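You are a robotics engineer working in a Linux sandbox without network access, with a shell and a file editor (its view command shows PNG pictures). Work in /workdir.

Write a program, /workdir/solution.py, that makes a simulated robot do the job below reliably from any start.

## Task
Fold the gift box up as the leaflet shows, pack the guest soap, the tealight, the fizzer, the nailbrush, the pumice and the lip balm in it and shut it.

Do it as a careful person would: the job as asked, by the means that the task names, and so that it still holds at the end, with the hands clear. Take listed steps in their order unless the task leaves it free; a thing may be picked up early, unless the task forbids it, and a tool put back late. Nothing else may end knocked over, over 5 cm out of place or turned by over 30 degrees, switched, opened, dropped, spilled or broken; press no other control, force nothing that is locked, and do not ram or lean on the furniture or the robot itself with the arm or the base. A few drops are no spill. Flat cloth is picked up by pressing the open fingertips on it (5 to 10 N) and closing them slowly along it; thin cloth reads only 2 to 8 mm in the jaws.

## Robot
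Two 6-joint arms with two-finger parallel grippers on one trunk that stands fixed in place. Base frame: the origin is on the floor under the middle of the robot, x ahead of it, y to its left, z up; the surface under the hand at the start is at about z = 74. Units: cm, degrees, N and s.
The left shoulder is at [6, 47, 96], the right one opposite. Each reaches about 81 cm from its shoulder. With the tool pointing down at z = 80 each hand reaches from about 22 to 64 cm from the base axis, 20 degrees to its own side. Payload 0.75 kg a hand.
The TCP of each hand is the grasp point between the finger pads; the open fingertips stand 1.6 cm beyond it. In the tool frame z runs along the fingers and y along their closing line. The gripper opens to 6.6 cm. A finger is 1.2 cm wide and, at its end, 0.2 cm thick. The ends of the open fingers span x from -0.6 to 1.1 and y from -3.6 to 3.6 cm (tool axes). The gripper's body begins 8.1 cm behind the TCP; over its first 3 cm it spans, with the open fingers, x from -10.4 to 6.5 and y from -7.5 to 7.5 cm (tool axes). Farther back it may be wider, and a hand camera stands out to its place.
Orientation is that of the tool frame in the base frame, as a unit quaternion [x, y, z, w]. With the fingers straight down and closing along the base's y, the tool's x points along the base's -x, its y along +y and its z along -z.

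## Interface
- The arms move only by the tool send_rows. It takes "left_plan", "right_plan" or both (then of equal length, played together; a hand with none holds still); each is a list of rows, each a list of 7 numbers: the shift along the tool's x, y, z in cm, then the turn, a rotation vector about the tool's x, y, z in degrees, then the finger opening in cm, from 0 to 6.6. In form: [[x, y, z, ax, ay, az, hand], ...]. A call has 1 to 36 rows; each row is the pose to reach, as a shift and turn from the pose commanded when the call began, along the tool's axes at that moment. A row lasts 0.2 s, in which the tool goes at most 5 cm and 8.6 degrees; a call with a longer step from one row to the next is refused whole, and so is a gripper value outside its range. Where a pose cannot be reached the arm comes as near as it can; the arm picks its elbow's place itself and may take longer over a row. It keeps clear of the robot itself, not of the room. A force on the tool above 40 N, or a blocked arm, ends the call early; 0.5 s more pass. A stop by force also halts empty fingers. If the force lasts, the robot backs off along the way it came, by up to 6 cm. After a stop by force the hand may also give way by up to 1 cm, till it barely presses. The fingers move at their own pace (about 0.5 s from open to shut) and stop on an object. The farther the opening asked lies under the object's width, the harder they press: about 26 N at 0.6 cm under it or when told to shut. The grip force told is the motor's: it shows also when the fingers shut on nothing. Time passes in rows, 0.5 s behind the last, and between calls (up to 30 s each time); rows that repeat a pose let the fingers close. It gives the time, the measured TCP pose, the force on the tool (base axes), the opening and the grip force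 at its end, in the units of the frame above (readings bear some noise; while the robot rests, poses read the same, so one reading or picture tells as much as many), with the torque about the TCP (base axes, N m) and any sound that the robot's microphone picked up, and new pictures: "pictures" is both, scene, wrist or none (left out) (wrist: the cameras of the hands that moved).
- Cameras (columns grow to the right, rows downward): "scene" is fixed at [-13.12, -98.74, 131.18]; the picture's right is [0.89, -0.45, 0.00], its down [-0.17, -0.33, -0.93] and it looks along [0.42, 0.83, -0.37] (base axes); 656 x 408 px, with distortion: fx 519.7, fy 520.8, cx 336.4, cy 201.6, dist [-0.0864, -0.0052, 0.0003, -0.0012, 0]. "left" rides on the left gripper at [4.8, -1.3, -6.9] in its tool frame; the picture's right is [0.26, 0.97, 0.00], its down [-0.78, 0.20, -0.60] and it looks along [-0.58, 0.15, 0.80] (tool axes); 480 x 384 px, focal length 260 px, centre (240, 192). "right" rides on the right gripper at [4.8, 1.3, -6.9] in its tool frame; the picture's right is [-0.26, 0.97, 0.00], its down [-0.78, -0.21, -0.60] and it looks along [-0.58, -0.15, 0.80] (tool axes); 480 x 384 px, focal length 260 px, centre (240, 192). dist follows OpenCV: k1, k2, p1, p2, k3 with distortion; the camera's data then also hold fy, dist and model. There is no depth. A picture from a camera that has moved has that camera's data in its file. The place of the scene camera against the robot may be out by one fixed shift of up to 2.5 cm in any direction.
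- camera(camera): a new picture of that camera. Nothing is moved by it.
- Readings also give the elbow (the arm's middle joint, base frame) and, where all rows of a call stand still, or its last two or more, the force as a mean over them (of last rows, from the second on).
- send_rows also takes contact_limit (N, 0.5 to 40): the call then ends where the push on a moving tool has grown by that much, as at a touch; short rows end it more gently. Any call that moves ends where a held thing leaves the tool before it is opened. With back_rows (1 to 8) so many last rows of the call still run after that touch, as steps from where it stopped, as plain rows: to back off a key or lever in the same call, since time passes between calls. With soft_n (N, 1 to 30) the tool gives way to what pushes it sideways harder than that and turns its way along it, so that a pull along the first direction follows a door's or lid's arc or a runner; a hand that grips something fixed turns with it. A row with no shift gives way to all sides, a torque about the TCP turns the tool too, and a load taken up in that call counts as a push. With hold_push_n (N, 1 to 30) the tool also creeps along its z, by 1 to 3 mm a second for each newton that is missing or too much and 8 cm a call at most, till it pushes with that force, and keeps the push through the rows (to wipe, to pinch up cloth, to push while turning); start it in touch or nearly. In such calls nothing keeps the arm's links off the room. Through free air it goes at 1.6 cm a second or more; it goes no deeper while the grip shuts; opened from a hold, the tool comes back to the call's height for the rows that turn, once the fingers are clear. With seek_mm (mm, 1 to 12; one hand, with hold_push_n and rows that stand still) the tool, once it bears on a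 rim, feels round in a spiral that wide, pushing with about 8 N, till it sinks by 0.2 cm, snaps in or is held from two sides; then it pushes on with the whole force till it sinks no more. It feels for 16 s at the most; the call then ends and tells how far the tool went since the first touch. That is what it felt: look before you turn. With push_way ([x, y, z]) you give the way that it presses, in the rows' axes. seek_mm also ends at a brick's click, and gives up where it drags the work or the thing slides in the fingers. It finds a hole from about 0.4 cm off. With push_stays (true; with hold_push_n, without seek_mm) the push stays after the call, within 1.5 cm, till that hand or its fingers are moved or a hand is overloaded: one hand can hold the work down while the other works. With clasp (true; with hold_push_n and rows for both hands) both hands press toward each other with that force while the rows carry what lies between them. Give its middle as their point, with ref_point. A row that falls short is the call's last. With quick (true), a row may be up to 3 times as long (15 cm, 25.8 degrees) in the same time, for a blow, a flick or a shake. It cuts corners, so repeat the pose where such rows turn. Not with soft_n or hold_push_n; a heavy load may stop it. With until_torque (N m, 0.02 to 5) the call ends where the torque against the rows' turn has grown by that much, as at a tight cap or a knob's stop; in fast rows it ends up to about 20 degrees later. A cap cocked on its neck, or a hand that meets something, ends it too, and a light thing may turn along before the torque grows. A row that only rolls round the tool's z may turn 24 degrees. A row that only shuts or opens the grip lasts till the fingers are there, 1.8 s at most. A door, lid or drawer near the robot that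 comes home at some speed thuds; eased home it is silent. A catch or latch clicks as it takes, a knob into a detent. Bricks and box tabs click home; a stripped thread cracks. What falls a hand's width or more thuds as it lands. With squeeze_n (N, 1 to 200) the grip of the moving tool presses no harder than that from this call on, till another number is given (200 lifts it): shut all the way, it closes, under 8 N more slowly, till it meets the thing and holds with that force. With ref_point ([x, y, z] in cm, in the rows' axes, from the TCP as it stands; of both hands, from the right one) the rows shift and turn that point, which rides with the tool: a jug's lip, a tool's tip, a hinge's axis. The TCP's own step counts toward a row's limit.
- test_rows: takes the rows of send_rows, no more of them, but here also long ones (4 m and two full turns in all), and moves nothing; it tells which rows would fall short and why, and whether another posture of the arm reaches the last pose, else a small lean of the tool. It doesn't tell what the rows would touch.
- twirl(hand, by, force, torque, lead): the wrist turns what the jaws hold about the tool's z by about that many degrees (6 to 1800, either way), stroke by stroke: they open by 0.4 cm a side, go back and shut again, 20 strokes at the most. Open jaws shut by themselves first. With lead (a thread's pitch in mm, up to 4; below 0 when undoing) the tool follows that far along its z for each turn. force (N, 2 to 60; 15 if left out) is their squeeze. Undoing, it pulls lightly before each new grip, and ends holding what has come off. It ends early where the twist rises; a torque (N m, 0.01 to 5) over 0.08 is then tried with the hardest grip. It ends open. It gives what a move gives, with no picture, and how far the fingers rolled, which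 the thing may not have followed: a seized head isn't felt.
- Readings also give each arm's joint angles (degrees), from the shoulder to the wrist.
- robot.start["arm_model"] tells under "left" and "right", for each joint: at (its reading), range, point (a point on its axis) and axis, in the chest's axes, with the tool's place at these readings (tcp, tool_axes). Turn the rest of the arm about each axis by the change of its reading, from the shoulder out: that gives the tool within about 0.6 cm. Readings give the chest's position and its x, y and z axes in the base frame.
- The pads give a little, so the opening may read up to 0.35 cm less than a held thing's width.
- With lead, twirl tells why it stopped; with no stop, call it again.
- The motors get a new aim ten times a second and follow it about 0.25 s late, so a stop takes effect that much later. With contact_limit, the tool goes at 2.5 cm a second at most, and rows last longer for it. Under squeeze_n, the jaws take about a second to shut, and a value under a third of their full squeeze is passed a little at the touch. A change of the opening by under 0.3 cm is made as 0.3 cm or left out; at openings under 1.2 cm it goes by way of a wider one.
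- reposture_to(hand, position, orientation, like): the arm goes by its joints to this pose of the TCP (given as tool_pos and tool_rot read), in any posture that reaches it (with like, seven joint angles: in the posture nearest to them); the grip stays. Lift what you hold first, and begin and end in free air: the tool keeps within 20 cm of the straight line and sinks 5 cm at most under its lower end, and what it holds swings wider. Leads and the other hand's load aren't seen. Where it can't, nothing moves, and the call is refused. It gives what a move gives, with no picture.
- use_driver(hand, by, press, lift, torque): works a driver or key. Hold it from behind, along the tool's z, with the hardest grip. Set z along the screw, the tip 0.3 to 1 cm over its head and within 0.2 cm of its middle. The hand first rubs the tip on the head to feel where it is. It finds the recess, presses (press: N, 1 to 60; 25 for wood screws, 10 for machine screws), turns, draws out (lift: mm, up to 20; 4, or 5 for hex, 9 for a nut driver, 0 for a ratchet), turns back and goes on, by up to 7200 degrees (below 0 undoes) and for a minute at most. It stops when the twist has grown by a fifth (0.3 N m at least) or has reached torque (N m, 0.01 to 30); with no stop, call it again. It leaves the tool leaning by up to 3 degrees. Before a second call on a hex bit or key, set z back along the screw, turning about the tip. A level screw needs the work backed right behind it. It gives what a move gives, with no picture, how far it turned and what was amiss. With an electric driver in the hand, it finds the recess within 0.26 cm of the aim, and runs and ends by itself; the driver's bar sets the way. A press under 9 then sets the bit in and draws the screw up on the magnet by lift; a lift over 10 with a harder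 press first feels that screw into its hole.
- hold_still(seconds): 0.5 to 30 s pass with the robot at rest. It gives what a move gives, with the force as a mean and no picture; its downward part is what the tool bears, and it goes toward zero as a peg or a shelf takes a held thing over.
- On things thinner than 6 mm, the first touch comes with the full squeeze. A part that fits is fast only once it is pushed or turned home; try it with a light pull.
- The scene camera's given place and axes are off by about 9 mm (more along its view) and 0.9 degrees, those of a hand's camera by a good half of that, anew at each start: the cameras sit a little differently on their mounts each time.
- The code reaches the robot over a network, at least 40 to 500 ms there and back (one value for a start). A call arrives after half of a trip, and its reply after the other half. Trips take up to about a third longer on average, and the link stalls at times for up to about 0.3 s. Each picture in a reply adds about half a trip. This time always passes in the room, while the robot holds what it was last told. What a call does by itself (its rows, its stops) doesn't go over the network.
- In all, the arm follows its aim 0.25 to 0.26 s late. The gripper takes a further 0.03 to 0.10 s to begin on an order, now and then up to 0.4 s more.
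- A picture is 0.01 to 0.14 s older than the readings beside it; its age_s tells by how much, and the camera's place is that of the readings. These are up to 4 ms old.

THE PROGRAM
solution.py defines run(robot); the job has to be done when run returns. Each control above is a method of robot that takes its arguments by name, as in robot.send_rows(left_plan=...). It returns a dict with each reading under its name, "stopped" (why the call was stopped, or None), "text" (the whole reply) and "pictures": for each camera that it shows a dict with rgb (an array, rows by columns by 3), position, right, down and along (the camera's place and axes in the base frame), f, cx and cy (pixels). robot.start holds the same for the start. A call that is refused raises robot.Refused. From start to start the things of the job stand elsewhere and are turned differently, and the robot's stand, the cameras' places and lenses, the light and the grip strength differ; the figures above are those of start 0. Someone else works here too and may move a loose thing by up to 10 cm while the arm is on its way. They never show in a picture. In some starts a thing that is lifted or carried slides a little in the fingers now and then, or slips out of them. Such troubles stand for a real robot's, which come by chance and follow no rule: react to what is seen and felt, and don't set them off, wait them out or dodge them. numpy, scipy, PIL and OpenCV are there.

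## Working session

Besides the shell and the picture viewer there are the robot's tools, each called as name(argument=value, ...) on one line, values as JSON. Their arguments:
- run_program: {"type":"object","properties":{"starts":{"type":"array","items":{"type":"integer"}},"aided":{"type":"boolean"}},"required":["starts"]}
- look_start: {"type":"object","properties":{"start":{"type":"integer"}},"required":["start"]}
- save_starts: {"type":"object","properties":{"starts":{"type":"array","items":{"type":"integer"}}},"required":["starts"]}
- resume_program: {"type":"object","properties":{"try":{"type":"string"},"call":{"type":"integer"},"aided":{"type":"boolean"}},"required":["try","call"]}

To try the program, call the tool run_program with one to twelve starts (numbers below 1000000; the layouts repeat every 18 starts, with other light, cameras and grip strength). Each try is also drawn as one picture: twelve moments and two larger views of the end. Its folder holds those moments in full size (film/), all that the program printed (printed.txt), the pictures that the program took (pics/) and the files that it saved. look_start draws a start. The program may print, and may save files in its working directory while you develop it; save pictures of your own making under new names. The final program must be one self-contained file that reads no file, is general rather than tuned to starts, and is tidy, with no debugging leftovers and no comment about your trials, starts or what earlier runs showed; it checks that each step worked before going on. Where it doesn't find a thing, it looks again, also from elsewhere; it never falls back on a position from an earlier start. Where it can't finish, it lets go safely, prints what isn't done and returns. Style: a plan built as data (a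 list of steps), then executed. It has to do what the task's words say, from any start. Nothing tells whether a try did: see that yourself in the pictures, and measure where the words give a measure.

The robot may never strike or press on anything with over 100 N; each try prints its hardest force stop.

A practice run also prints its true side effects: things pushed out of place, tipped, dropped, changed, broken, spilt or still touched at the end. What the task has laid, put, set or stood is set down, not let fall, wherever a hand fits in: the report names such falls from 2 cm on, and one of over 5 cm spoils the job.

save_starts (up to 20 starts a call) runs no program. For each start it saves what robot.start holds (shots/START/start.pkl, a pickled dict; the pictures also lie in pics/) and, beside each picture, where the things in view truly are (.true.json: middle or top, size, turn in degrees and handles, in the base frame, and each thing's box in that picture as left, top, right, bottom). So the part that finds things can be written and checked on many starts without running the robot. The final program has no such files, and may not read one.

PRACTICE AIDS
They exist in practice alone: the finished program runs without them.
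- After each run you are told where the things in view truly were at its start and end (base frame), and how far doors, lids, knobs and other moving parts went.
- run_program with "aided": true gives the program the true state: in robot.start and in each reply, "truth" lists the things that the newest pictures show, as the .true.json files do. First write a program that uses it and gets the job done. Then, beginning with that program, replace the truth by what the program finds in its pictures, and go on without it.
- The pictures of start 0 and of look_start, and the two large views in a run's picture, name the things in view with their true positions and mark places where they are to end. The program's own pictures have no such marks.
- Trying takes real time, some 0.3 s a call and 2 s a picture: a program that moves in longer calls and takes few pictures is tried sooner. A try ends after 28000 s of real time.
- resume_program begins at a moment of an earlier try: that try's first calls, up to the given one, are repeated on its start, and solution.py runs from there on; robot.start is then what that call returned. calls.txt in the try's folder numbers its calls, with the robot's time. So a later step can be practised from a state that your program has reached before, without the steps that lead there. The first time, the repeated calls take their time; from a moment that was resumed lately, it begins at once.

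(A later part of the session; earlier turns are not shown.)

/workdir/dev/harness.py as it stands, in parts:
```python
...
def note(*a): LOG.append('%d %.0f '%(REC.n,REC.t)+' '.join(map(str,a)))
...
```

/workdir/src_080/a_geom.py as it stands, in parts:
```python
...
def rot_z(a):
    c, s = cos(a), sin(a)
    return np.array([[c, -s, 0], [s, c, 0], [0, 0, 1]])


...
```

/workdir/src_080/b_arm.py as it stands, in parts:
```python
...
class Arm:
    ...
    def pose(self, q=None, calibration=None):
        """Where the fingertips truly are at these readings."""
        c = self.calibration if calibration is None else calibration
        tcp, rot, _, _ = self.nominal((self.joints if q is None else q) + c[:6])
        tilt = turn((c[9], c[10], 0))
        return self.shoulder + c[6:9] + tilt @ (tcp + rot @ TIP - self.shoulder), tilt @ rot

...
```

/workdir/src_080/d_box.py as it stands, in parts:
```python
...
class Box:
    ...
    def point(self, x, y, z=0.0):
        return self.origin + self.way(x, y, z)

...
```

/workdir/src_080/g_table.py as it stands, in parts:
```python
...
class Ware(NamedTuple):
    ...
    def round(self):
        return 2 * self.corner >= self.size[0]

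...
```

View /workdir/v/a.png

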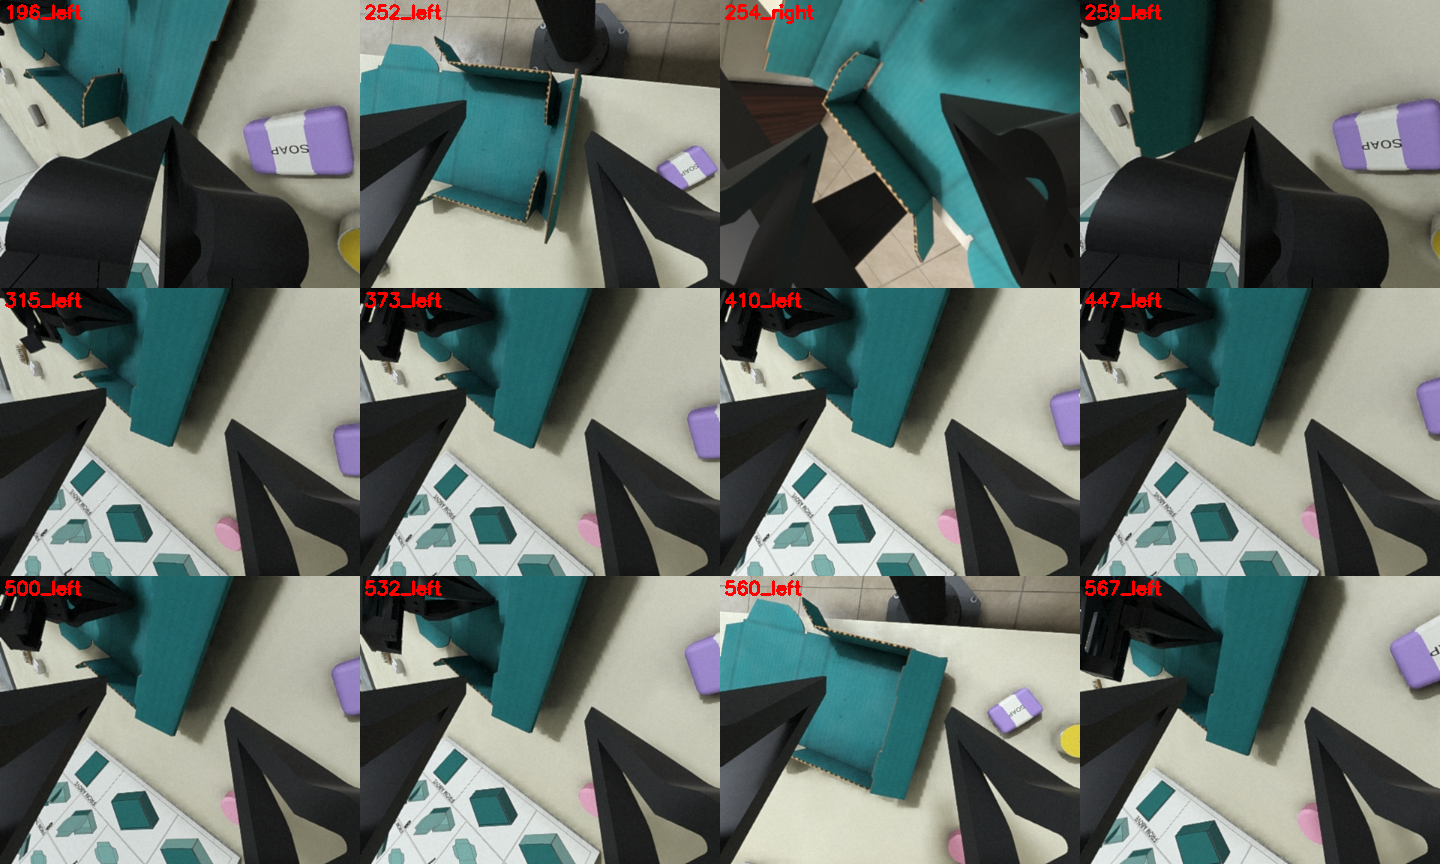

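```bash
cd /workdir; cat dev/harness.py; cat dev/lq.sh dev/lg.sh dev/ed.py; cat src/c_hands.py; sed -n 1,122p src/j_work.py
```

```text
import pickle, base64, zlib, time, traceback, builtins
np.set_printoptions(suppress=True, linewidth=200, precision=2)
LOG=[]; VIEWS=[]; OFF=np.zeros(3); ASSIST=False; UNTIL=None; STEPS=None; BRIEF=[]; STEP=-1; SPY=()
def note(*a): LOG.append('%d %.0f '%(REC.n,REC.t)+' '.join(map(str,a)))
def print(*a): note('##',*a); BRIEF.append('%d '%REC.n+' '.join(map(str,a)).replace('Trying to ','')[:110])
def tname(p): return p.replace(' wing',' lid wing').replace('flap','lid flap')
ab=lambda k:''.join(w[0] for w in k.split()).upper() if ' ' in k else k
class Rec:
    def __init__(s, robot, n0=0):
        s.robot=robot; s.start=robot.start; s.Refused=robot.Refused; s.log=[]; s.n=n0; s.truth={}; s.fresh={}; s.hands=None; s.t=0; s._old={}
        s.eat(robot.start)
    def eat(s, r):
        s.t=r.get('time',s.t)
        if r.get('truth') and r.get('pictures'):
            s.fresh={t['name'].replace('gift box ',''):t for t in r['truth']}; s.truth.update(s.fresh)
    def __getattr__(s, k):
        f=getattr(s.robot,k)
        def g(**kw):
            spy=k=='send_rows' and STEP in SPY
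            if spy: kw['pictures']='both'
            try: r=f(**kw)
            except s.Refused as e: note('REFUSED',k,e); raise
            s.n+=1; s.eat(r)
            e=dict(n=s.n,call=k,kw=kw,reply={a:b for a,b in r.items() if a not in('pictures','truth')},pics=list(r.get('pictures',{})))
            if s.hands is not None: e['arms']={a.name:dict(aim=a.aim.copy(),cal=a.calibration.copy(),drag=a.drag.copy()) for a in s.hands.arms}
            s.log.append(e)
            x=[l for l in r.get('text','').split('\n') if l and (not l.startswith(('left','right','time','chest','taken','stops so','stopped')) or 'reach' in l)]
            if r.get('stopped') or x: note('!!',(r.get('stopped') or '')[:90],x)
            if spy and s.hands is not None: note('spy',s.news(),s.where())
            return r
        return g
    def where(s):
        t=s.truth.get('gift box')
        if not t: return ''
        p=vec(*t['centre'][:2],t['yaw'])+OFF; R=rot_z(p[2])
        return 'box %s '%p.round(1)+' '.join('%s %s F%s'%(a.name[0],((a.pose(np.array(s.log[-1]['reply'][a.name+'_joint angles'])[[0,1,3,4,5,6]])[0]-vec(*p[:2],74))@R).round(1),(np.array(s.log[-1]['reply'][a.name+'_wrist_force'])@R).round()) for a in s.hands.arms)
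    def news(s):
        now={ab(k):'%.0f'%(t['now']+0.01) for k,t in sorted(s.fresh.items()) if 'now' in t}
        out=' '.join('%s=%s'%(k,v) for k,v in now.items() if abs(float(s._old.get(k,0))-float(v))>0.9); s._old.update(now); return out
def true_box(b):
    t=REC.fresh.get('gift box'); place=vec(*t['centre'][:2],t['yaw'])+OFF if t else None
    return place,{p:REC.fresh[tname(p)]['now'] for p in PANELS if 'now' in REC.fresh.get(tname(p),{})}
_view=Hands.view
def _logged(self,arm):
    v=_view(self,arm)
    VIEWS.append(dict(n=REC.n,arm=arm.name,joints=arm.joints.copy(),gap=arm.gap,cal=arm.calibration.copy(),png=cv2.imencode('.png',v.rgb)[1].tobytes(),f=v.focal,c=v.centre,truth=dict(REC.truth),fresh=list(REC.fresh),off=OFF.copy(),other=self.other(arm).joints.copy()))
    return v
Hands.view=_logged
_track=track; SHARES=[]
def track(*a):
    r=_track(*a); SHARES.append(round(r[2],2)); return r
_glance=Bench.glance
def glance(b,arm,search=False):
    before=b.box; doubts=dict(b.doubts); SHARES.clear(); ok=_glance(b,arm,search)
    VIEWS[-1].update(prior=(before.place,before.angles,doubts),post=(b.box.place,b.box.angles,dict(b.doubts)),search=search)
    place,ang=true_box(b); s='glance %s%s #%d %s'%(arm.name[0],'*'*search,len(VIEWS)-1,SHARES)
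    s+=' '+' '.join('%s=%.0f~%.0f'%(ab(p),b.box.angles[p],b.doubts[p]) for p in PANELS if doubts[p]>4 or abs(b.box.angles[p]-before.angles[p])>3)
    if place is not None:
        if b.box.tip: place=place+vec(*(b.box.point(0,0)-b.box.carry('base')[0])[:2],0); s+=' TIP'
        e=wrap(b.box.place-place); bad={p:a for p,a in ang.items() if abs(a-b.box.angles[p])>5}
        s+=' err %s | %s'%(e.round(1),REC.news())
        if bad: s+=' BAD '+' '.join('%s %.0f/%.0f'%(ab(p),b.box.angles[p],a) for p,a in bad.items())
        if ASSIST:
            if np.hypot(*e[:2])>0.7 or abs(e[2])>2.5: b.box=b.box.at(place); s+=' SETPLACE'
            bad|={p:a for p,a in ang.items() if b.doubts[p]>4.9}
            b.box=b.box.bent(bad); b.doubts|={p:2.0 for p in bad}; ok=True
    else: s+=' at %s'%b.box.place.round(1)
    note(s); return ok
Bench.glance=glance
_shift=Bench.shift
def shift(b,place): note('shift',b.box.place.round(1),b.box.tip,'->',place.round(1)); _shift(b,place)
Bench.shift=shift
_prep=Bench.prepare
def prepare(b,make,liked):
    arm,T=_prep(b,make,liked); note('prepared',arm.name,'q',arm.aim.round(),'hold',b.holder[0].aim.round()); return arm,T
Bench.prepare=prepare
_run=Bench.run; SPLIT=False 
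def run_(b,arm,stroke,T,touches,speed=5.0,rest=1,**o):
    if SPLIT and STEP in SPY and not arm.steady and not (b.holder and b.holder[0] is arm) and (SPLIT is True or stroke.touches[0].opening<1):
        for t in touches[:-1]: _run(b,arm,stroke,T,[t],speed,0,**o)
        touches=touches[-1:]
    return _run(b,arm,stroke,T,touches,speed,rest,**o)
Bench.run=run_
_miss=Bench.miss
def miss(b,arm,stroke,touch):
    m=_miss(b,arm,stroke,touch); note('   miss',(m@rot_z(b.box.place[2])).round(2),'F',(arm.force@rot_z(b.box.place[2])).round()); return m
Bench.miss=miss
_sight=sight_ware
def sight_ware(b,views,name,*a):
    r=_sight(b,views,name,*a); t=REC.fresh.get(name); VIEWS[-1]['ware']=name
    note('sight #%d'%(len(VIEWS)-1),name,r,b.wares.get(name),t and (vec(*t['centre'][:2],t['yaw'])+OFF).round(1)); return r
_held=Haul.held_by
def held_by(h,arm): note('gap %.2f of %.1f'%(arm.gap,h.width)); return _held(h,arm)
Haul.held_by=held_by
def checkpoint(b,name,index):
    h=b.holder and (b.hands.arms.index(b.holder[0]),[(t.point,t.force,t.into,t.opening,t.pitch,t.box.tip) for t in b.holder[1].touches],tuple(b.holder[1][1:]),b.holder[2])
    st=dict(n=REC.n,arms=[dict(a.__dict__) for a in b.hands.arms],place=b.box.place,angles=b.box.angles,tip=b.box.tip,holder=h,depth=list(b.depth.values()),off=OFF.copy(),index=index,first=FIRST,
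        rest={k:v for k,v in b.__dict__.items() if k not in('hands','box','holder','depth')})
    pickle.dump(st,open('ck_%s.pkl'%name,'wb'))
def begin(robot):
    global REC,FIRST
    sts=[pickle.loads(zlib.decompress(base64.b64decode(s))) for s in STATE]
    now=np.array([np.array(robot.start[n+'_joint angles'])[[0,1,3,4,5,6]] for n in('left','right')])
    st=min(sts,key=lambda s:np.abs(np.array([a['joints'] for a in s['arms']])-now).sum()) if sts and robot.start['time']>1 else None
    REC=Rec(robot,st['n'] if st else 0); hands=Hands(REC); REC.hands=hands; b=Bench(hands)
    if st:
        for a,d in zip(hands.arms,st['arms']): a.__dict__.update(d)
        b.__dict__.update(st['rest']); b.box=Box(st['place'],st['angles'],st.get('tip',0)); b.depth=dict(zip(hands.arms,st['depth'])); OFF[:]=st['off']; FIRST=st['first']
        if st['holder']:
            i,t,rest,held=st['holder']; b.holder=hands.arms[i],Stroke([Touch(p,b.box.tipped(r[3] if r else 0),f,*r[:3]) for p,f,*r in t],*rest),held
    return b,st
def save(b):
    pickle.dump(REC.log,open('log.pkl','wb')); open('log.txt','w').write('\n'.join(LOG)+'\n')
    pickle.dump(dict(views=VIEWS,cal={a.name:a.calibration for a in b.hands.arms}),open('views.pkl','wb'))
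    builtins.print('\n'.join(BRIEF[-5:]))
def run(robot):
    global FIRST,STEP
    t0=time.time(); b,st=begin(robot); k=-1
    try:
        if not st:
            if not attempt(b,Step('find',chart_table)): return
            FIRST=b.box.place; VIEWS[0]['place']=FIRST; g=REC.truth.get('gift box')
            if g: OFF[:]=wrap(FIRST-vec(*g['centre'][:2],g['yaw']))
            note('charted',FIRST,'off',OFF,'edge',b.edge,'leaflet',b.leaflet[0],{n[:3]:p.round(1).tolist() for n,p in b.wares.items()})
        plan=make_plan(Box(FIRST))
        for k in range(st['index'] if st else 0,min(st['index']+STEPS,len(plan)) if st and STEPS else UNTIL or len(plan)):
            STEP=k; checkpoint(b,str(k),k); note('== step',k,plan[k].what)
            if not attempt(b,plan[k],TRIES): break
        else: k+=1; checkpoint(b,str(k),k)
        attempt(b,Step('clear',finish),1)
    except Exception: print(traceback.format_exc()[-700:]); BRIEF.append(LOG[-1][-400:])
    finally:
        BRIEF.append('reached step %d, call %d, t %.0f, real %.0f'%(k,REC.n,REC.t,time.time()-t0)); save(b)
TRIES=9
#!/bin/bash
dev/lg.sh $1 $2 $3 ${4:-170} | grep -v " miss \|gap\|sight" | sed 's/WT [0-9]*.81//; s/IW [0-9]*.9[789]//; s/BAD *$//'
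#!/bin/bash
# lg.sh run from to
sed 's/np.float64//g; s/  */ /g; s/\[ /[/g; s/\. / /g; s/\.\]/]/g' runs/$1/log.txt | awk -v a=$2 -v b=$3 '$1>=a && $1<=b' | cut -c1-${4:-200}
def edit(f,*pairs):
    p='/workdir/'+(f if '/' in f else 'src/'+f+'.py'); s=open(p).read()
    for a,b in zip(pairs[::2],pairs[1::2]):
        assert s.count(a)==1,(f,s.count(a),a[:70]); s=s.replace(a,b)
    open(p,'w').write(s)
def between(f,a,b,new):
    p='/workdir/'+(f if '/' in f else 'src/'+f+'.py'); s=open(p).read()
    i=s.index(a); k=s.index(b,i+1) if b else len(s); open(p,'w').write(s[:i]+new+s[k:])

HAND_CORNERS = np.array([(x, y, z) for x, y in ((-10.8, 2.5), (-10.8, -2.5), (6.1, 2.5), (6.1, -2.5), (-2, 7.5), (2, 7.5),
                                                (-2, -7.5), (2, -7.5)) for z in (-9.7, -13)] + [(0, 3.5, 0), (0, -3.5, 0)])


def between(a, b, count):
    """Poses from just after a up to b, along a straight line."""
    spin = turn_vector(a[1].T @ b[1])
    return [(a[0] + (b[0] - a[0]) * t, a[1] @ turn(spin * t)) for t in np.arange(1, count + 1) / count]


class Hands:
    """Plays paths of both arms as rows and keeps the last reply."""

    def __init__(self, robot):
        self.robot = robot
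        self.reply = robot.start
        self.clicks = 0
        self.left, self.right = self.arms = [Arm(name, robot.start) for name in ("left", "right")]

    def other(self, arm):
        return self.left if arm is self.right else self.right

    def take(self, reply):
        self.reply = reply
        self.clicks += reply["text"].count("click")
        for arm in self.arms:
            arm.read(reply)

    def anchor(self, arm):
        """Make the arm's command known by giving it outright; where that is refused, it waits for freer air."""
        if arm.known:
            return
        tcp, rot = arm.order(arm.aim)
        like = np.insert(arm.aim, 2, 0)
        with suppress(self.robot.Refused):
            self.take(self.robot.reposture_to(hand=arm.name, position=tcp.tolist(), like=like.tolist(),
                                              orientation=Rotation.from_matrix(rot).as_quat().tolist()))
            arm.known = True

    def line(self, arm, poses, speed, start=None):
        """Rows (readings, opening) through poses (tip, axes[, opening]) at a speed in cm a second."""
        rows = []
        last, opening = (arm.goal, arm.opening) if start is None else (arm.pose(start[0]), start[1])
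        for pose in poses:
            count = int(np.ceil(max(np.linalg.norm(pose[0] - last[0]) / min(0.2 * speed, 2.5),
                                    np.linalg.norm(turn_vector(last[1].T @ pose[1])) / 5, 1) - 1e-6))
            steps = between(last, pose, count)
            q, margin = arm.reach([s[0] for s in steps], [s[1] for s in steps])
            if margin.min() < -4:
                raise Failed("the %s arm can't reach %s" % (arm.name, np.round(pose[0], 1)))
            openings = np.linspace(opening, pose[2] if len(pose) > 2 else opening, count + 1)[1:]
            rows += zip(q, openings)
            last, opening = pose, openings[-1]
        return rows

    def swing(self, arm, q, opening, above=TABLE + 7):
        """Rows that take the joints evenly to these readings, with the shoulder raised to stay above a height."""
        begin = arm.aim

        def lowest(joints):
            tip, rot = arm.pose(joints)
            return tip[2] + (HAND_CORNERS @ rot[2]).min()

        def course(t, lift):
            return begin + (q - begin) * t - vec(0, lift * np.sin(np.pi * t), 0, 0, 0, 0)

        times = np.linspace(0, 1, 9)
        above = min(above, lowest(begin), lowest(q)) - 0.1
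        lift = next((k for k in range(0, 30, 2) if all(lowest(course(t, k)) > above for t in times)), 30)
        poses = [arm.nominal(course(t, lift))[:2] for t in times]
        pace = max(max(np.linalg.norm(b[0] - a[0]) / 4.5, np.linalg.norm(turn_vector(a[1].T @ b[1])) / 13)
                   for a, b in zip(poses, poses[1:]))
        count = int(np.ceil(max(8 * pace, np.abs(q - begin).max() / 14, 1)))
        return [(course(t, lift), opening) for t in np.arange(1, count + 1) / count]

    def follow(self, arm, course, opening):
        """Rows along a course of joint readings, as few as the pace allows."""
        poses = [arm.nominal(q)[:2] for q in course]
        pace = max(max(np.linalg.norm(b[0] - a[0]) / 4.5, np.linalg.norm(turn_vector(a[1].T @ b[1])) / 13)
                   for a, b in zip(poses, poses[1:]))
        count = int(np.ceil(max((len(course) - 1) * pace, np.abs(course[-1] - course[0]).max() / 14, 1)))
        times, known = np.arange(1, count + 1) / count, np.linspace(0, 1, len(course))
        return [(np.array([np.interp(t, known, joint) for joint in np.transpose(course)]), opening) for t in times]

    def play(self, plans, rest=0, **options):
        """Play the rows of one or both arms together; rest adds still rows. Says whether all were played."""
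        plans = {arm: rows for arm, rows in plans.items() if rows}
        if not plans:
            return True
        length = max(map(len, plans.values())) + rest
        plans = {arm: rows + rows[-1:] * (length - len(rows)) for arm, rows in plans.items()}
        pictures = options.pop("pictures", None)
        for first in range(0, length, 36):
            call = dict(options)
            if pictures and first + 36 >= length:
                call["pictures"] = pictures
            for arm, rows in plans.items():
                last = tcp, rot = arm.command
                call[arm.name + "_plan"] = plan = []
                for q, opening in rows[first:first + 36]:
                    now = arm.order(q)
                    if (np.linalg.norm(now[0] - last[0]) > 4.9
                            or np.linalg.norm(turn_vector(last[1].T @ now[1])) > 8.4):
                        call["quick"] = True
                    plan.append([*map(float, rot.T @ (now[0] - tcp)), *map(float, turn_vector(rot.T @ now[1])),
                                 float(np.clip(opening, 0, WIDE_OPEN))])
                    last, arm.opening = now, opening
            self.take(self.robot.send_rows(**call))
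            if self.reply["stopped"] or "out of reach" in self.reply["text"]:
                for arm in self.arms if self.reply["stopped"] else plans:
                    arm.take_up()
                return False
        return True

    def move(self, arm, poses, speed=8.0, **options):
        return self.play({arm: self.line(arm, poses, speed)}, **options)

    def view(self, arm):
        """What the arm's camera sees now."""
        picture = self.reply.get("pictures", {}).get(arm.name)
        if picture is None:
            picture = self.robot.camera(camera=arm.name)["pictures"][arm.name]
        return View(picture, arm)



# ---------------------------------------------------------------- moving among the things on the table

HOME = vec(25, -5, 90, 0, 80, 0)
MOST_FORCE = 38
MOST_HOLD = 35
UNCHARTED = vec(72, 0, 88), np.eye(3), vec(14, 40, 14)


class Bench:
    """Both hands at the box: what is known of the table, and the moves that all steps are made of."""

    def __init__(self, hands):
        self.hands = hands
        self.box = None
        self.doubts = dict.fromkeys(PANELS, 0.0)
        self.edge = 38.0
        self.leaflet = UNCHARTED
        self.wares = {}
        self.packed = {}
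        self.holder = None
        self.depth = dict.fromkeys(hands.arms, 0.0)
        self.turned, self.tried = None, []

    def things(self, without=None):
        """What stands on the table beside the box, as blocks."""
        return [self.leaflet] + [WARES[name].block(place) for name, place in self.wares.items() if name != without]

    def blocks(self, spare=0.0):
        """All that the hands keep off. A tipped box that is not held may rock forward, and counts in both places."""
        rocked = self.box.tipped(0).blocks() if self.box.tip and not self.holder else []
        return [(middle, axes, half + spare) for middle, axes, half in self.box.blocks() + rocked + self.things()]

    # ------------------------------------------------------------ through free air

    def leg(self, arm, begin, end, opening, blocks, want=1.5):
        """A course with some room between two postures, with the shoulder raised as far as it has to be, or None."""
        times = np.linspace(0, 1, 17)
        for lift in (0, 5, 12, 22, 32):
            course = begin + np.outer(times, end - begin) - np.outer(lift * np.sin(np.pi * times), (0, 1, 0, 0, 0, 0))
            tips, rots = map(np.array, zip(*map(arm.pose, course)))
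            free = np.min([*room(tips, rots, opening, blocks), apart(tips, rots, opening, self.hands.other(arm))], 0)
            if np.all(free > np.minimum(want, np.minimum(free[0] + 4 * times, free[-1] + 4 - 4 * times)) - 0.05):
                return course

    def route(self, arm, q, opening, spare, want=1.5):
        """Rows that take an arm through free air to these readings, or None; the fingers move in the middle of the way."""
        blocks = self.blocks(spare)

        def ways_out(joints, gap):
            """Courses that lead from a posture into freer air."""
            yield [joints[None]]
            tip, rot = arm.pose(joints)
            for way in (6 * UP, -7 * rot[:, 2], 6 * UP - 8 * rot[:, 2], 14 * UP, 16 * UP - 12 * rot[:, 2],
                        vec(6, 0, 12), vec(8, -8 * arm.sign, 8), vec(-5, -8 * arm.sign, 14)):
                there, margin = arm.reach(tip + way, rot)
                first = self.leg(arm, joints, there, gap, blocks, want) if margin > 0 else None
                if first is not None:
                    yield [first]
                    second = self.leg(arm, there, np.append(HOME[:5], there[5]), gap, blocks)
                    if second is not None:
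                        yield [first, second]

        ends = [], []
        for options in zip_longest(ways_out(arm.aim, arm.opening), ways_out(q, opening)):
            for side, option in enumerate(options):
                if option is None:
                    continue
                ends[side].append(option)
                for out, back in product(*([option] if k == side else ends[k] for k in (0, 1))):
                    middle = self.leg(arm, out[-1][-1], back[-1][-1], max(opening, arm.opening), blocks)
                    if middle is not None:
                        parts = ([(course, arm.opening) for course in out] + [(middle, opening)]
                                 + [(course[::-1], opening) for course in back[::-1]])
                        return [row for course, gap in parts if len(course) > 1
                                for row in self.hands.follow(arm, course, gap)]
        return self.route(arm, q, opening, spare, want - 0.7) if want > 0.5 else None

    def play(self, plans, rest=0, **options):
        if not self.hands.play(plans, rest, **options):
            raise Failed(self.hands.reply["stopped"] or "a hand fell short of its path")

    def travel(self, arm, q, opening, spare=0.0, picture=False):
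        """Take an arm to these readings; the other one makes way unless it holds the box."""
        if self.holder and self.holder[0] is arm:
            self.let_go()
        self.hands.anchor(arm)
        rows, other = self.route(arm, q, opening, spare), self.hands.other(arm)
        if rows is None and not self.holder:
            self.hands.anchor(other)
            self.play({other: self.route(other, np.append(HOME[:5], other.aim[5]), other.opening, spare)})
            rows = self.route(arm, q, opening, spare)
        if rows is None:
            raise Failed("the %s hand finds no free way" % arm.name)
        self.play({arm: rows}, 2 * picture, pictures="wrist" if picture else None)

    def park(self, arm):
        if np.abs(arm.aim - HOME)[:5].max() > 1:
            self.travel(arm, np.append(HOME[:5], arm.aim[5]), arm.opening)

    def withdraw(self, arm):
        """Open the fingers on what they hold and lift the hand out, the way that has the most room."""
        wanted = min(arm.gap + 1, WIDE_OPEN) if self.packed else WIDE_OPEN
        opening = max(arm.opening, wanted if arm.gap > 0.12 else 0)
        tip, rot = arm.pose()
        options = [(sum(min(room(tip + share * way, rot, opening, self.blocks())) for share in (0.3, 0.6, 1)), k, way)
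                   for k, way in enumerate((6 * UP, -6 * rot[:, 2], 4 * UP - 3 * rot[:, 2], *(4 * UP + 3 * np.cross(UP, w)
                                            for w in (rot[:, 0], -rot[:, 0], rot[:, 1], -rot[:, 1]))))
                   if arm.reach(tip + way, rot)[1] > 0]
        arm.steady = False
        if options and min(room(tip, rot, opening, self.blocks())) < 3:
            self.hands.move(arm, [(tip, rot, opening)] * 3 + [(tip + max(options)[2], rot)], 5, squeeze_n=200)

    def recover(self):
        """Bring both hands into free air, the holding one last."""
        arms = sorted(self.hands.arms, key=lambda arm: arm.steady)
        self.holder, self.depth = None, dict.fromkeys(arms, 0.0)
        for move, arm in product((self.withdraw, self.park), arms):
            with suppress(Failed, self.hands.robot.Refused):
                move(arm)
```

```bash
cd /workdir; cat > dev/fwset.py <<'E'
_ww=work_wall
def work_wall(b,worker,touches,*a,**k):
    try: return _ww(b,worker,touches,*a,**k)
    finally:
        arm=worker[0]; R=rot_z(b.box.place[2]); tip,rot=arm.pose(); r=b.hands.reply
        note('   ww',sys._getframe(1).f_code.co_name[:5],'gap %.2f'%arm.gap,'ff',r[arm.name+'_finger_force'],'tip',((tip-b.box.point(0,0))@R).round(2),'F',(arm.force@R).round(),'clicks',b.hands.clicks)
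import sys
E
(cat dev/fwset.py; echo "UNTIL=5; TRIES=2; SPY=(4,)") > /tmp/s.py; python dev/build.py /tmp/s.py; sed -n 1,200p src/d_box.py | head -120
```

```text
# ---------------------------------------------------------------- the box

CARD = 0.3


class Panel:
    """A piece of the flat blank in the box's own axes, x across the box and y toward the lid.
    The first two corners are the ends of the crease that joins it to its parent."""

    def __init__(self, parent, *corners):
        self.parent = parent
        self.corners = np.array([(x, y, CARD / 2) for x, y in corners])
        self.crease = self.corners[:2].mean(0)
        along = np.abs(unit(self.corners[1] - self.corners[0]))
        out = unit((self.corners[2] - self.crease) * (1 - along))
        self.axes = np.column_stack([out, along, UP])
        self.length, self.half, _ = ((self.corners - self.crease) @ self.axes).max(0)

    def edges(self):
        """The ends of each edge and the way out of the panel there."""
        for a, b in zip(self.corners, np.roll(self.corners, -1, 0)):
            normal = unit(np.cross(b - a, UP))
            yield a, b, normal * np.sign(normal @ (a - self.corners.mean(0)))


def whole(parent, *corners):
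    """A panel across the box's middle, from its corners on one side."""
    first, *others = corners
    return Panel(parent, (-first[0], first[1]), *corners, *((-x, y) for x, y in reversed(others)))


def pair(name, parent, *corners):
    """A panel on each side of the box, from its corners on the right."""
    return {side + " " + name: Panel(parent.replace("its", side), *((sign * x, y) for x, y in corners))
            for side, sign in (("right", 1), ("left", -1))}


PANELS = {"base": whole(None, (9.15, -7.4), (9.15, 7.42)),
          "front wall": whole("base", (9.15, -7.4), (9.15, -12.11)),
          "wall top": whole("front wall", (8.82, -12.11), (8.8, -12.77)),
          "inner wall": whole("wall top", (8.8, -12.77), (8.64, -17.4)),
          **pair("tab", "inner wall", (3.4, -17.4), (6.4, -17.4), (6.4, -17.7), (3.4, -17.7)),
          **pair("side", "base", (9.15, -7.07), (9.15, 7.07), (13.89, 7.07), (13.89, -7.07)),
          **pair("front ear", "its side", (9.35, -7.07), (13.7, -7.07), (13.7, -11), (12.8, -12.99), (9.35, -12.99)),
          **pair("back ear", "its side", (9.35, 7.07), (13.7, 7.07), (13.7, 10.4), (12.7, 12.35), (9.35, 12.35)),
          "back wall": whole("base", (9.15, 7.42), (9.15, 12.11)),
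          "lid": whole("back wall", (8.72, 12.11), (8.72, 25.9)),
          **pair("wing", "lid", (8.72, 12.4), (8.72, 25.22), (12.62, 23.62), (12.62, 16.85), (11.65, 15.03),
                 (10.68, 13.72), (9.6, 12.87)),
          "flap": whole("lid", (8.2, 25.9), (7.12, 29.8))}


def family(panel):
    """A panel and all that hang on it."""
    return [panel] + [name for child in PANELS if PANELS[child].parent == panel for name in family(child)]


def rolled(wall, fold):
    """The angles of the front's three creases, when its inner half is folded so far over."""
    top = min(max(fold / 2, fold - 14), 90)
    return {"front wall": wall, "wall top": top, "inner wall": fold - top}


def hinged(shift, rot, name, angle):
    """A shift and turn, with a turn about a panel's crease on the flat blank put before them."""
    panel = PANELS[name]
    bend = turn(angle * vec(panel.axes[1, 0], -panel.axes[0, 0], 0))
    return shift + rot @ (panel.crease - bend @ panel.crease), rot @ bend


class Box:
    """Where the box lies (x, y and turn), how far each crease is bent, and how far it is tipped back:
    from 0, on its base, to 1, on its back wall."""

    def __init__(self, place, angles=None, tip=0.0):
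        self.place = np.array(place, float)
        self.angles = dict.fromkeys(PANELS, 0.0) | (angles or {})
        self.tip = tip
        self.slope = self.angles["back wall"] + self.angles["lid"]
        flat = self.origin, self.axes = vec(place[0], place[1], TABLE), rot_z(place[2])
        self.carried = {"base": hinged(*flat, "back wall", -tip * self.angles["back wall"]) if tip else flat}

    def bent(self, angles):
        return Box(self.place, self.angles | angles, self.tip)

    def at(self, place):
        return Box(place, self.angles, self.tip)

    def tipped(self, tip):
        return Box(self.place, self.angles, tip)

    def moved_by(self, crease):
        """The panels that move when a crease bends."""
        hanging = family(crease)
        return [name for name in PANELS if name not in hanging] if self.tip and crease == "back wall" else hanging

    def point(self, x, y, z=0.0):
        return self.origin + self.way(x, y, z)

    def way(self, x, y, z=0.0):
        return self.axes @ (x, y, z)

    def carry(self, name):
        """The shift and turn that take a panel's points on the flat blank to where they are now."""
        if name not in self.carried:
            self.carried[name] = hinged(*self.carry(PANELS[name].parent), name, self.angles[name])
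        return self.carried[name]

    def frame(self, name):
        """The middle of a panel's crease, and its axes: out from the crease, along it, and off its inner face."""
        shift, rot = self.carry(name)
        return shift + rot @ PANELS[name].crease, rot @ PANELS[name].axes

    def on(self, name, out, along=0.0, off=0.0):
        crease, axes = self.frame(name)
        return crease + axes @ (out, along, off)

    def corners(self, name):
```

run_program(starts=[157,133], aided=true)

```text
start 157: the program ran to its end; ended at 462 s after 202 calls; force stops 0; side effects: none; picture: runs/082_start157/film.png
truly, at the start (base frame, cm): gift box middle [47.9, 3.4, 74.1], turned 160.0 degrees; guest soap middle [40.4, 25.6, 74.9], turned -45.0 degrees; gift box inside top [47.8, 3.2, 74.3], turned 160.0 degrees; tealight middle [42.7, 32.4, 74.8], turned 81.0 degrees; fizzer middle [59.2, 23.1, 74.9], turned 1.0 degrees; nailbrush middle [66.3, -44.6, 74.9], turned 17.0 degrees; pumice middle [68.4, -20.2, 74.9], turned 47.0 degrees; lip balm middle [66.2, -36.1, 74.9], turned 142.0 degrees; gift box right lid wing middle [31.4, -11.2, 74.1], turned to 0.0 degrees (shut 90.0, open 0.0); gift box lid middle [41.3, -14.5, 74.1], turned to -0.0 degrees (shut 90.0, open 0.0); gift box right back ear middle [33.7, -1.8, 74.1], turned to 0.0 degrees (shut 90.0, open 0.0); gift box lid flap middle [38.3, -22.8, 74.1], turned to 0.0 degrees (shut 90.0, open 0.0); gift box back wall middle [44.5, -5.8, 74.1], turned to -0.0 degrees (shut 90.0, open 0.0); gift box right side middle [37.1, 7.3, 74.1], turned to 0.0 degrees (shut 90.0, open 0.0); gift box left lid wing middle [51.1, -18.4, 74.1], turned to 0.0 degrees (shut 90.0, open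 0.0); gift box right front ear middle [40.5, 16.7, 74.1], turned to -0.0 degrees (shut 90.0, open 0.0)
truly, at the end (base frame, cm): gift box middle [40.2, 0.5, 74.1], turned -180.0 degrees; guest soap middle [40.4, 25.6, 74.9], turned -45.0 degrees; gift box inside top [40.2, 0.3, 74.3], turned -180.0 degrees; tealight middle [42.7, 32.4, 74.8], turned 81.0 degrees; fizzer middle [59.2, 23.1, 74.9], turned 1.0 degrees; nailbrush middle [66.3, -44.6, 74.9], turned 17.0 degrees; pumice middle [68.4, -20.2, 74.9], turned 47.0 degrees; lip balm middle [66.2, -36.1, 74.9], turned 142.0 degrees; gift box lid flap middle [40.3, -27.4, 74.2], turned to 0.0 degrees (shut 90.0, open 0.0); gift box lid middle [40.3, -18.6, 74.2], turned to 0.0 degrees (shut 90.0, open 0.0); gift box wall top middle [40.2, 7.6, 78.9], turned to 80.2 degrees (shut 90.0, open 0.0); gift box left lid wing middle [50.8, -18.8, 74.2], turned to 0.0 degrees (shut 90.0, open 0.0); gift box right lid wing middle [29.8, -18.9, 74.2], turned to 0.0 degrees (shut 90.0, open 0.0); gift box front wall middle [40.2, 7.9, 76.5], turned to 89.5 degrees (shut 90.0, open 0.0); gift box inner wall middle [40.2, 7.2, 76.7], turned to 98.8 degrees (shut 90.0, open 0.0); gift box left back ear middle [50.9, -8.7, 76.5], turned to -35.2 degrees (shut 90.0, open 0.0)
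truly, parts that move: gift box right lid wing turns from 90 (shut) to 0 (open) degrees: 0 at the start, 0 to 0 on the way, 0 at the end; gift box lid turns from 90 (shut) to 0 (open) degrees: -0 at the start, -0 to 0.1 on the way, 0 at the end; gift box right back ear turns from 90 (shut) to 0 (open) degrees: 0 at the start, -78.9 to 0 on the way, -44 at the end; gift box lid flap turns from 90 (shut) to 0 (open) degrees: 0 at the start, 0 to 0 on the way, 0 at the end; gift box back wall turns from 90 (shut) to 0 (open) degrees: -0 at the start, -0.4 to 0.1 on the way, 0 at the end; gift box right side turns from 90 (shut) to 0 (open) degrees: 0 at the start, 0 to 161.4 on the way, 90.3 at the end; gift box left lid wing turns from 90 (shut) to 0 (open) degrees: 0 at the start, 0 to 0 on the way, 0 at the end; gift box right front ear turns from 90 (shut) to 0 (open) degrees: -0 at the start, -78.9 to 170.2 on the way, 89.6 at the end
reached step 5, call 202, t 462, real 742

start 133: the program ran to its end; ended at 529 s after 222 calls; force stops 0; side effects: none; picture: runs/082_start133/film.png
truly, at the start (base frame, cm): gift box middle [42.9, -10.2, 74.1], turned -169.0 degrees; guest soap middle [48.2, 33.7, 74.9], turned -3.0 degrees; gift box inside top [42.9, -10.4, 74.3], turned -169.0 degrees; tealight middle [28.0, 13.8, 74.8], turned -135.0 degrees; fizzer middle [54.6, 21.5, 74.9], turned -2.0 degrees; nailbrush middle [58.4, -49.4, 74.9], turned 61.0 degrees; pumice middle [34.9, -50.9, 74.9], turned -84.0 degrees; lip balm middle [27.6, -30.3, 74.9], turned 52.0 degrees; gift box inner wall middle [39.9, 4.6, 74.1], turned to 0.0 degrees (shut 90.0, open 0.0); gift box wall top middle [40.4, 2.0, 74.1], turned to -0.0 degrees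 (shut 90.0, open 0.0); gift box front wall middle [40.9, -0.6, 74.1], turned to -0.0 degrees (shut 90.0, open 0.0); gift box right front ear middle [29.6, -2.7, 74.1], turned to -0.0 degrees (shut 90.0, open 0.0); gift box right lid wing middle [36.4, -31.2, 74.1], turned to 0.0 degrees (shut 90.0, open 0.0); gift box left front ear middle [52.2, 1.8, 74.1], turned to -0.0 degrees (shut 90.0, open 0.0); gift box right side middle [31.6, -12.5, 74.1], turned to 0.0 degrees (shut 90.0, open 0.0); gift box right back ear middle [33.5, -22.0, 74.1], turned to 0.0 degrees (shut 90.0, open 0.0)
truly, at the end (base frame, cm): gift box middle [41.9, 0.1, 74.2], turned 179.0 degrees; guest soap middle [48.2, 33.7, 74.9], turned -3.0 degrees; gift box inside top [41.9, -0.1, 74.3], turned 179.0 degrees; tealight middle [28.0, 13.8, 74.8], turned -135.0 degrees; fizzer middle [54.6, 21.5, 74.9], turned -2.0 degrees; nailbrush middle [58.4, -49.4, 74.9], turned 61.0 degrees; pumice middle [34.9, -50.9, 74.9], turned -84.0 degrees; lip balm middle [27.6, -30.3, 74.9], turned 52.0 degrees; gift box lid flap middle [41.3, -27.8, 74.2], turned to 0.0 degrees (shut 90.0, open 0.0); gift box lid middle [41.5, -19.0, 74.2], turned to -0.0 degrees (shut 90.0, open 0.0); gift box right lid wing middle [31.0, -19.0, 74.2], turned to 0.0 degrees (shut 90.0, open 0.0); gift box wall top middle [42.1, 7.2, 78.9], turned to 80.2 degrees (shut 90.0, open 0.0); gift box left lid wing middle [52.0, -19.5, 74.2], turned to 0.0 degrees (shut 90.0, open 0.0); gift box front wall middle [42.1, 7.5, 76.5], turned to 89.5 degrees (shut 90.0, open 0.0); gift box inner wall middle [42.1, 6.8, 76.7], turned to 98.8 degrees (shut 90.0, open 0.0); gift box left back ear middle [52.2, -9.5, 76.5], turned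 to -32.1 degrees (shut 90.0, open 0.0)
truly, parts that move: gift box inner wall turns from 90 (shut) to 0 (open) degrees: 0 at the start, -0.2 to 110.2 on the way, 98.8 at the end; gift box wall top turns from 90 (shut) to 0 (open) degrees: -0 at the start, -0.5 to 98.5 on the way, 80.2 at the end; gift box front wall turns from 90 (shut) to 0 (open) degrees: -0 at the start, -0 to 90.7 on the way, 89.5 at the end; gift box right front ear turns from 90 (shut) to 0 (open) degrees: -0 at the start, -77.8 to 170 on the way, 90.2 at the end; gift box right lid wing turns from 90 (shut) to 0 (open) degrees: 0 at the start, 0 to 0 on the way, 0 at the end; gift box left front ear turns from 90 (shut) to 0 (open) degrees: -0 at the start, -78.9 to 148.4 on the way, 93.2 at the end; gift box right side turns from 90 (shut) to 0 (open) degrees: 0 at the start, 0 to 160.6 on the way, 90.1 at the end; gift box right back ear turns from 90 (shut) to 0 (open) degrees: 0 at the start, -77.8 to 0 on the way, -42.3 at the end
reached step 5, call 222, t 529, real 856
```

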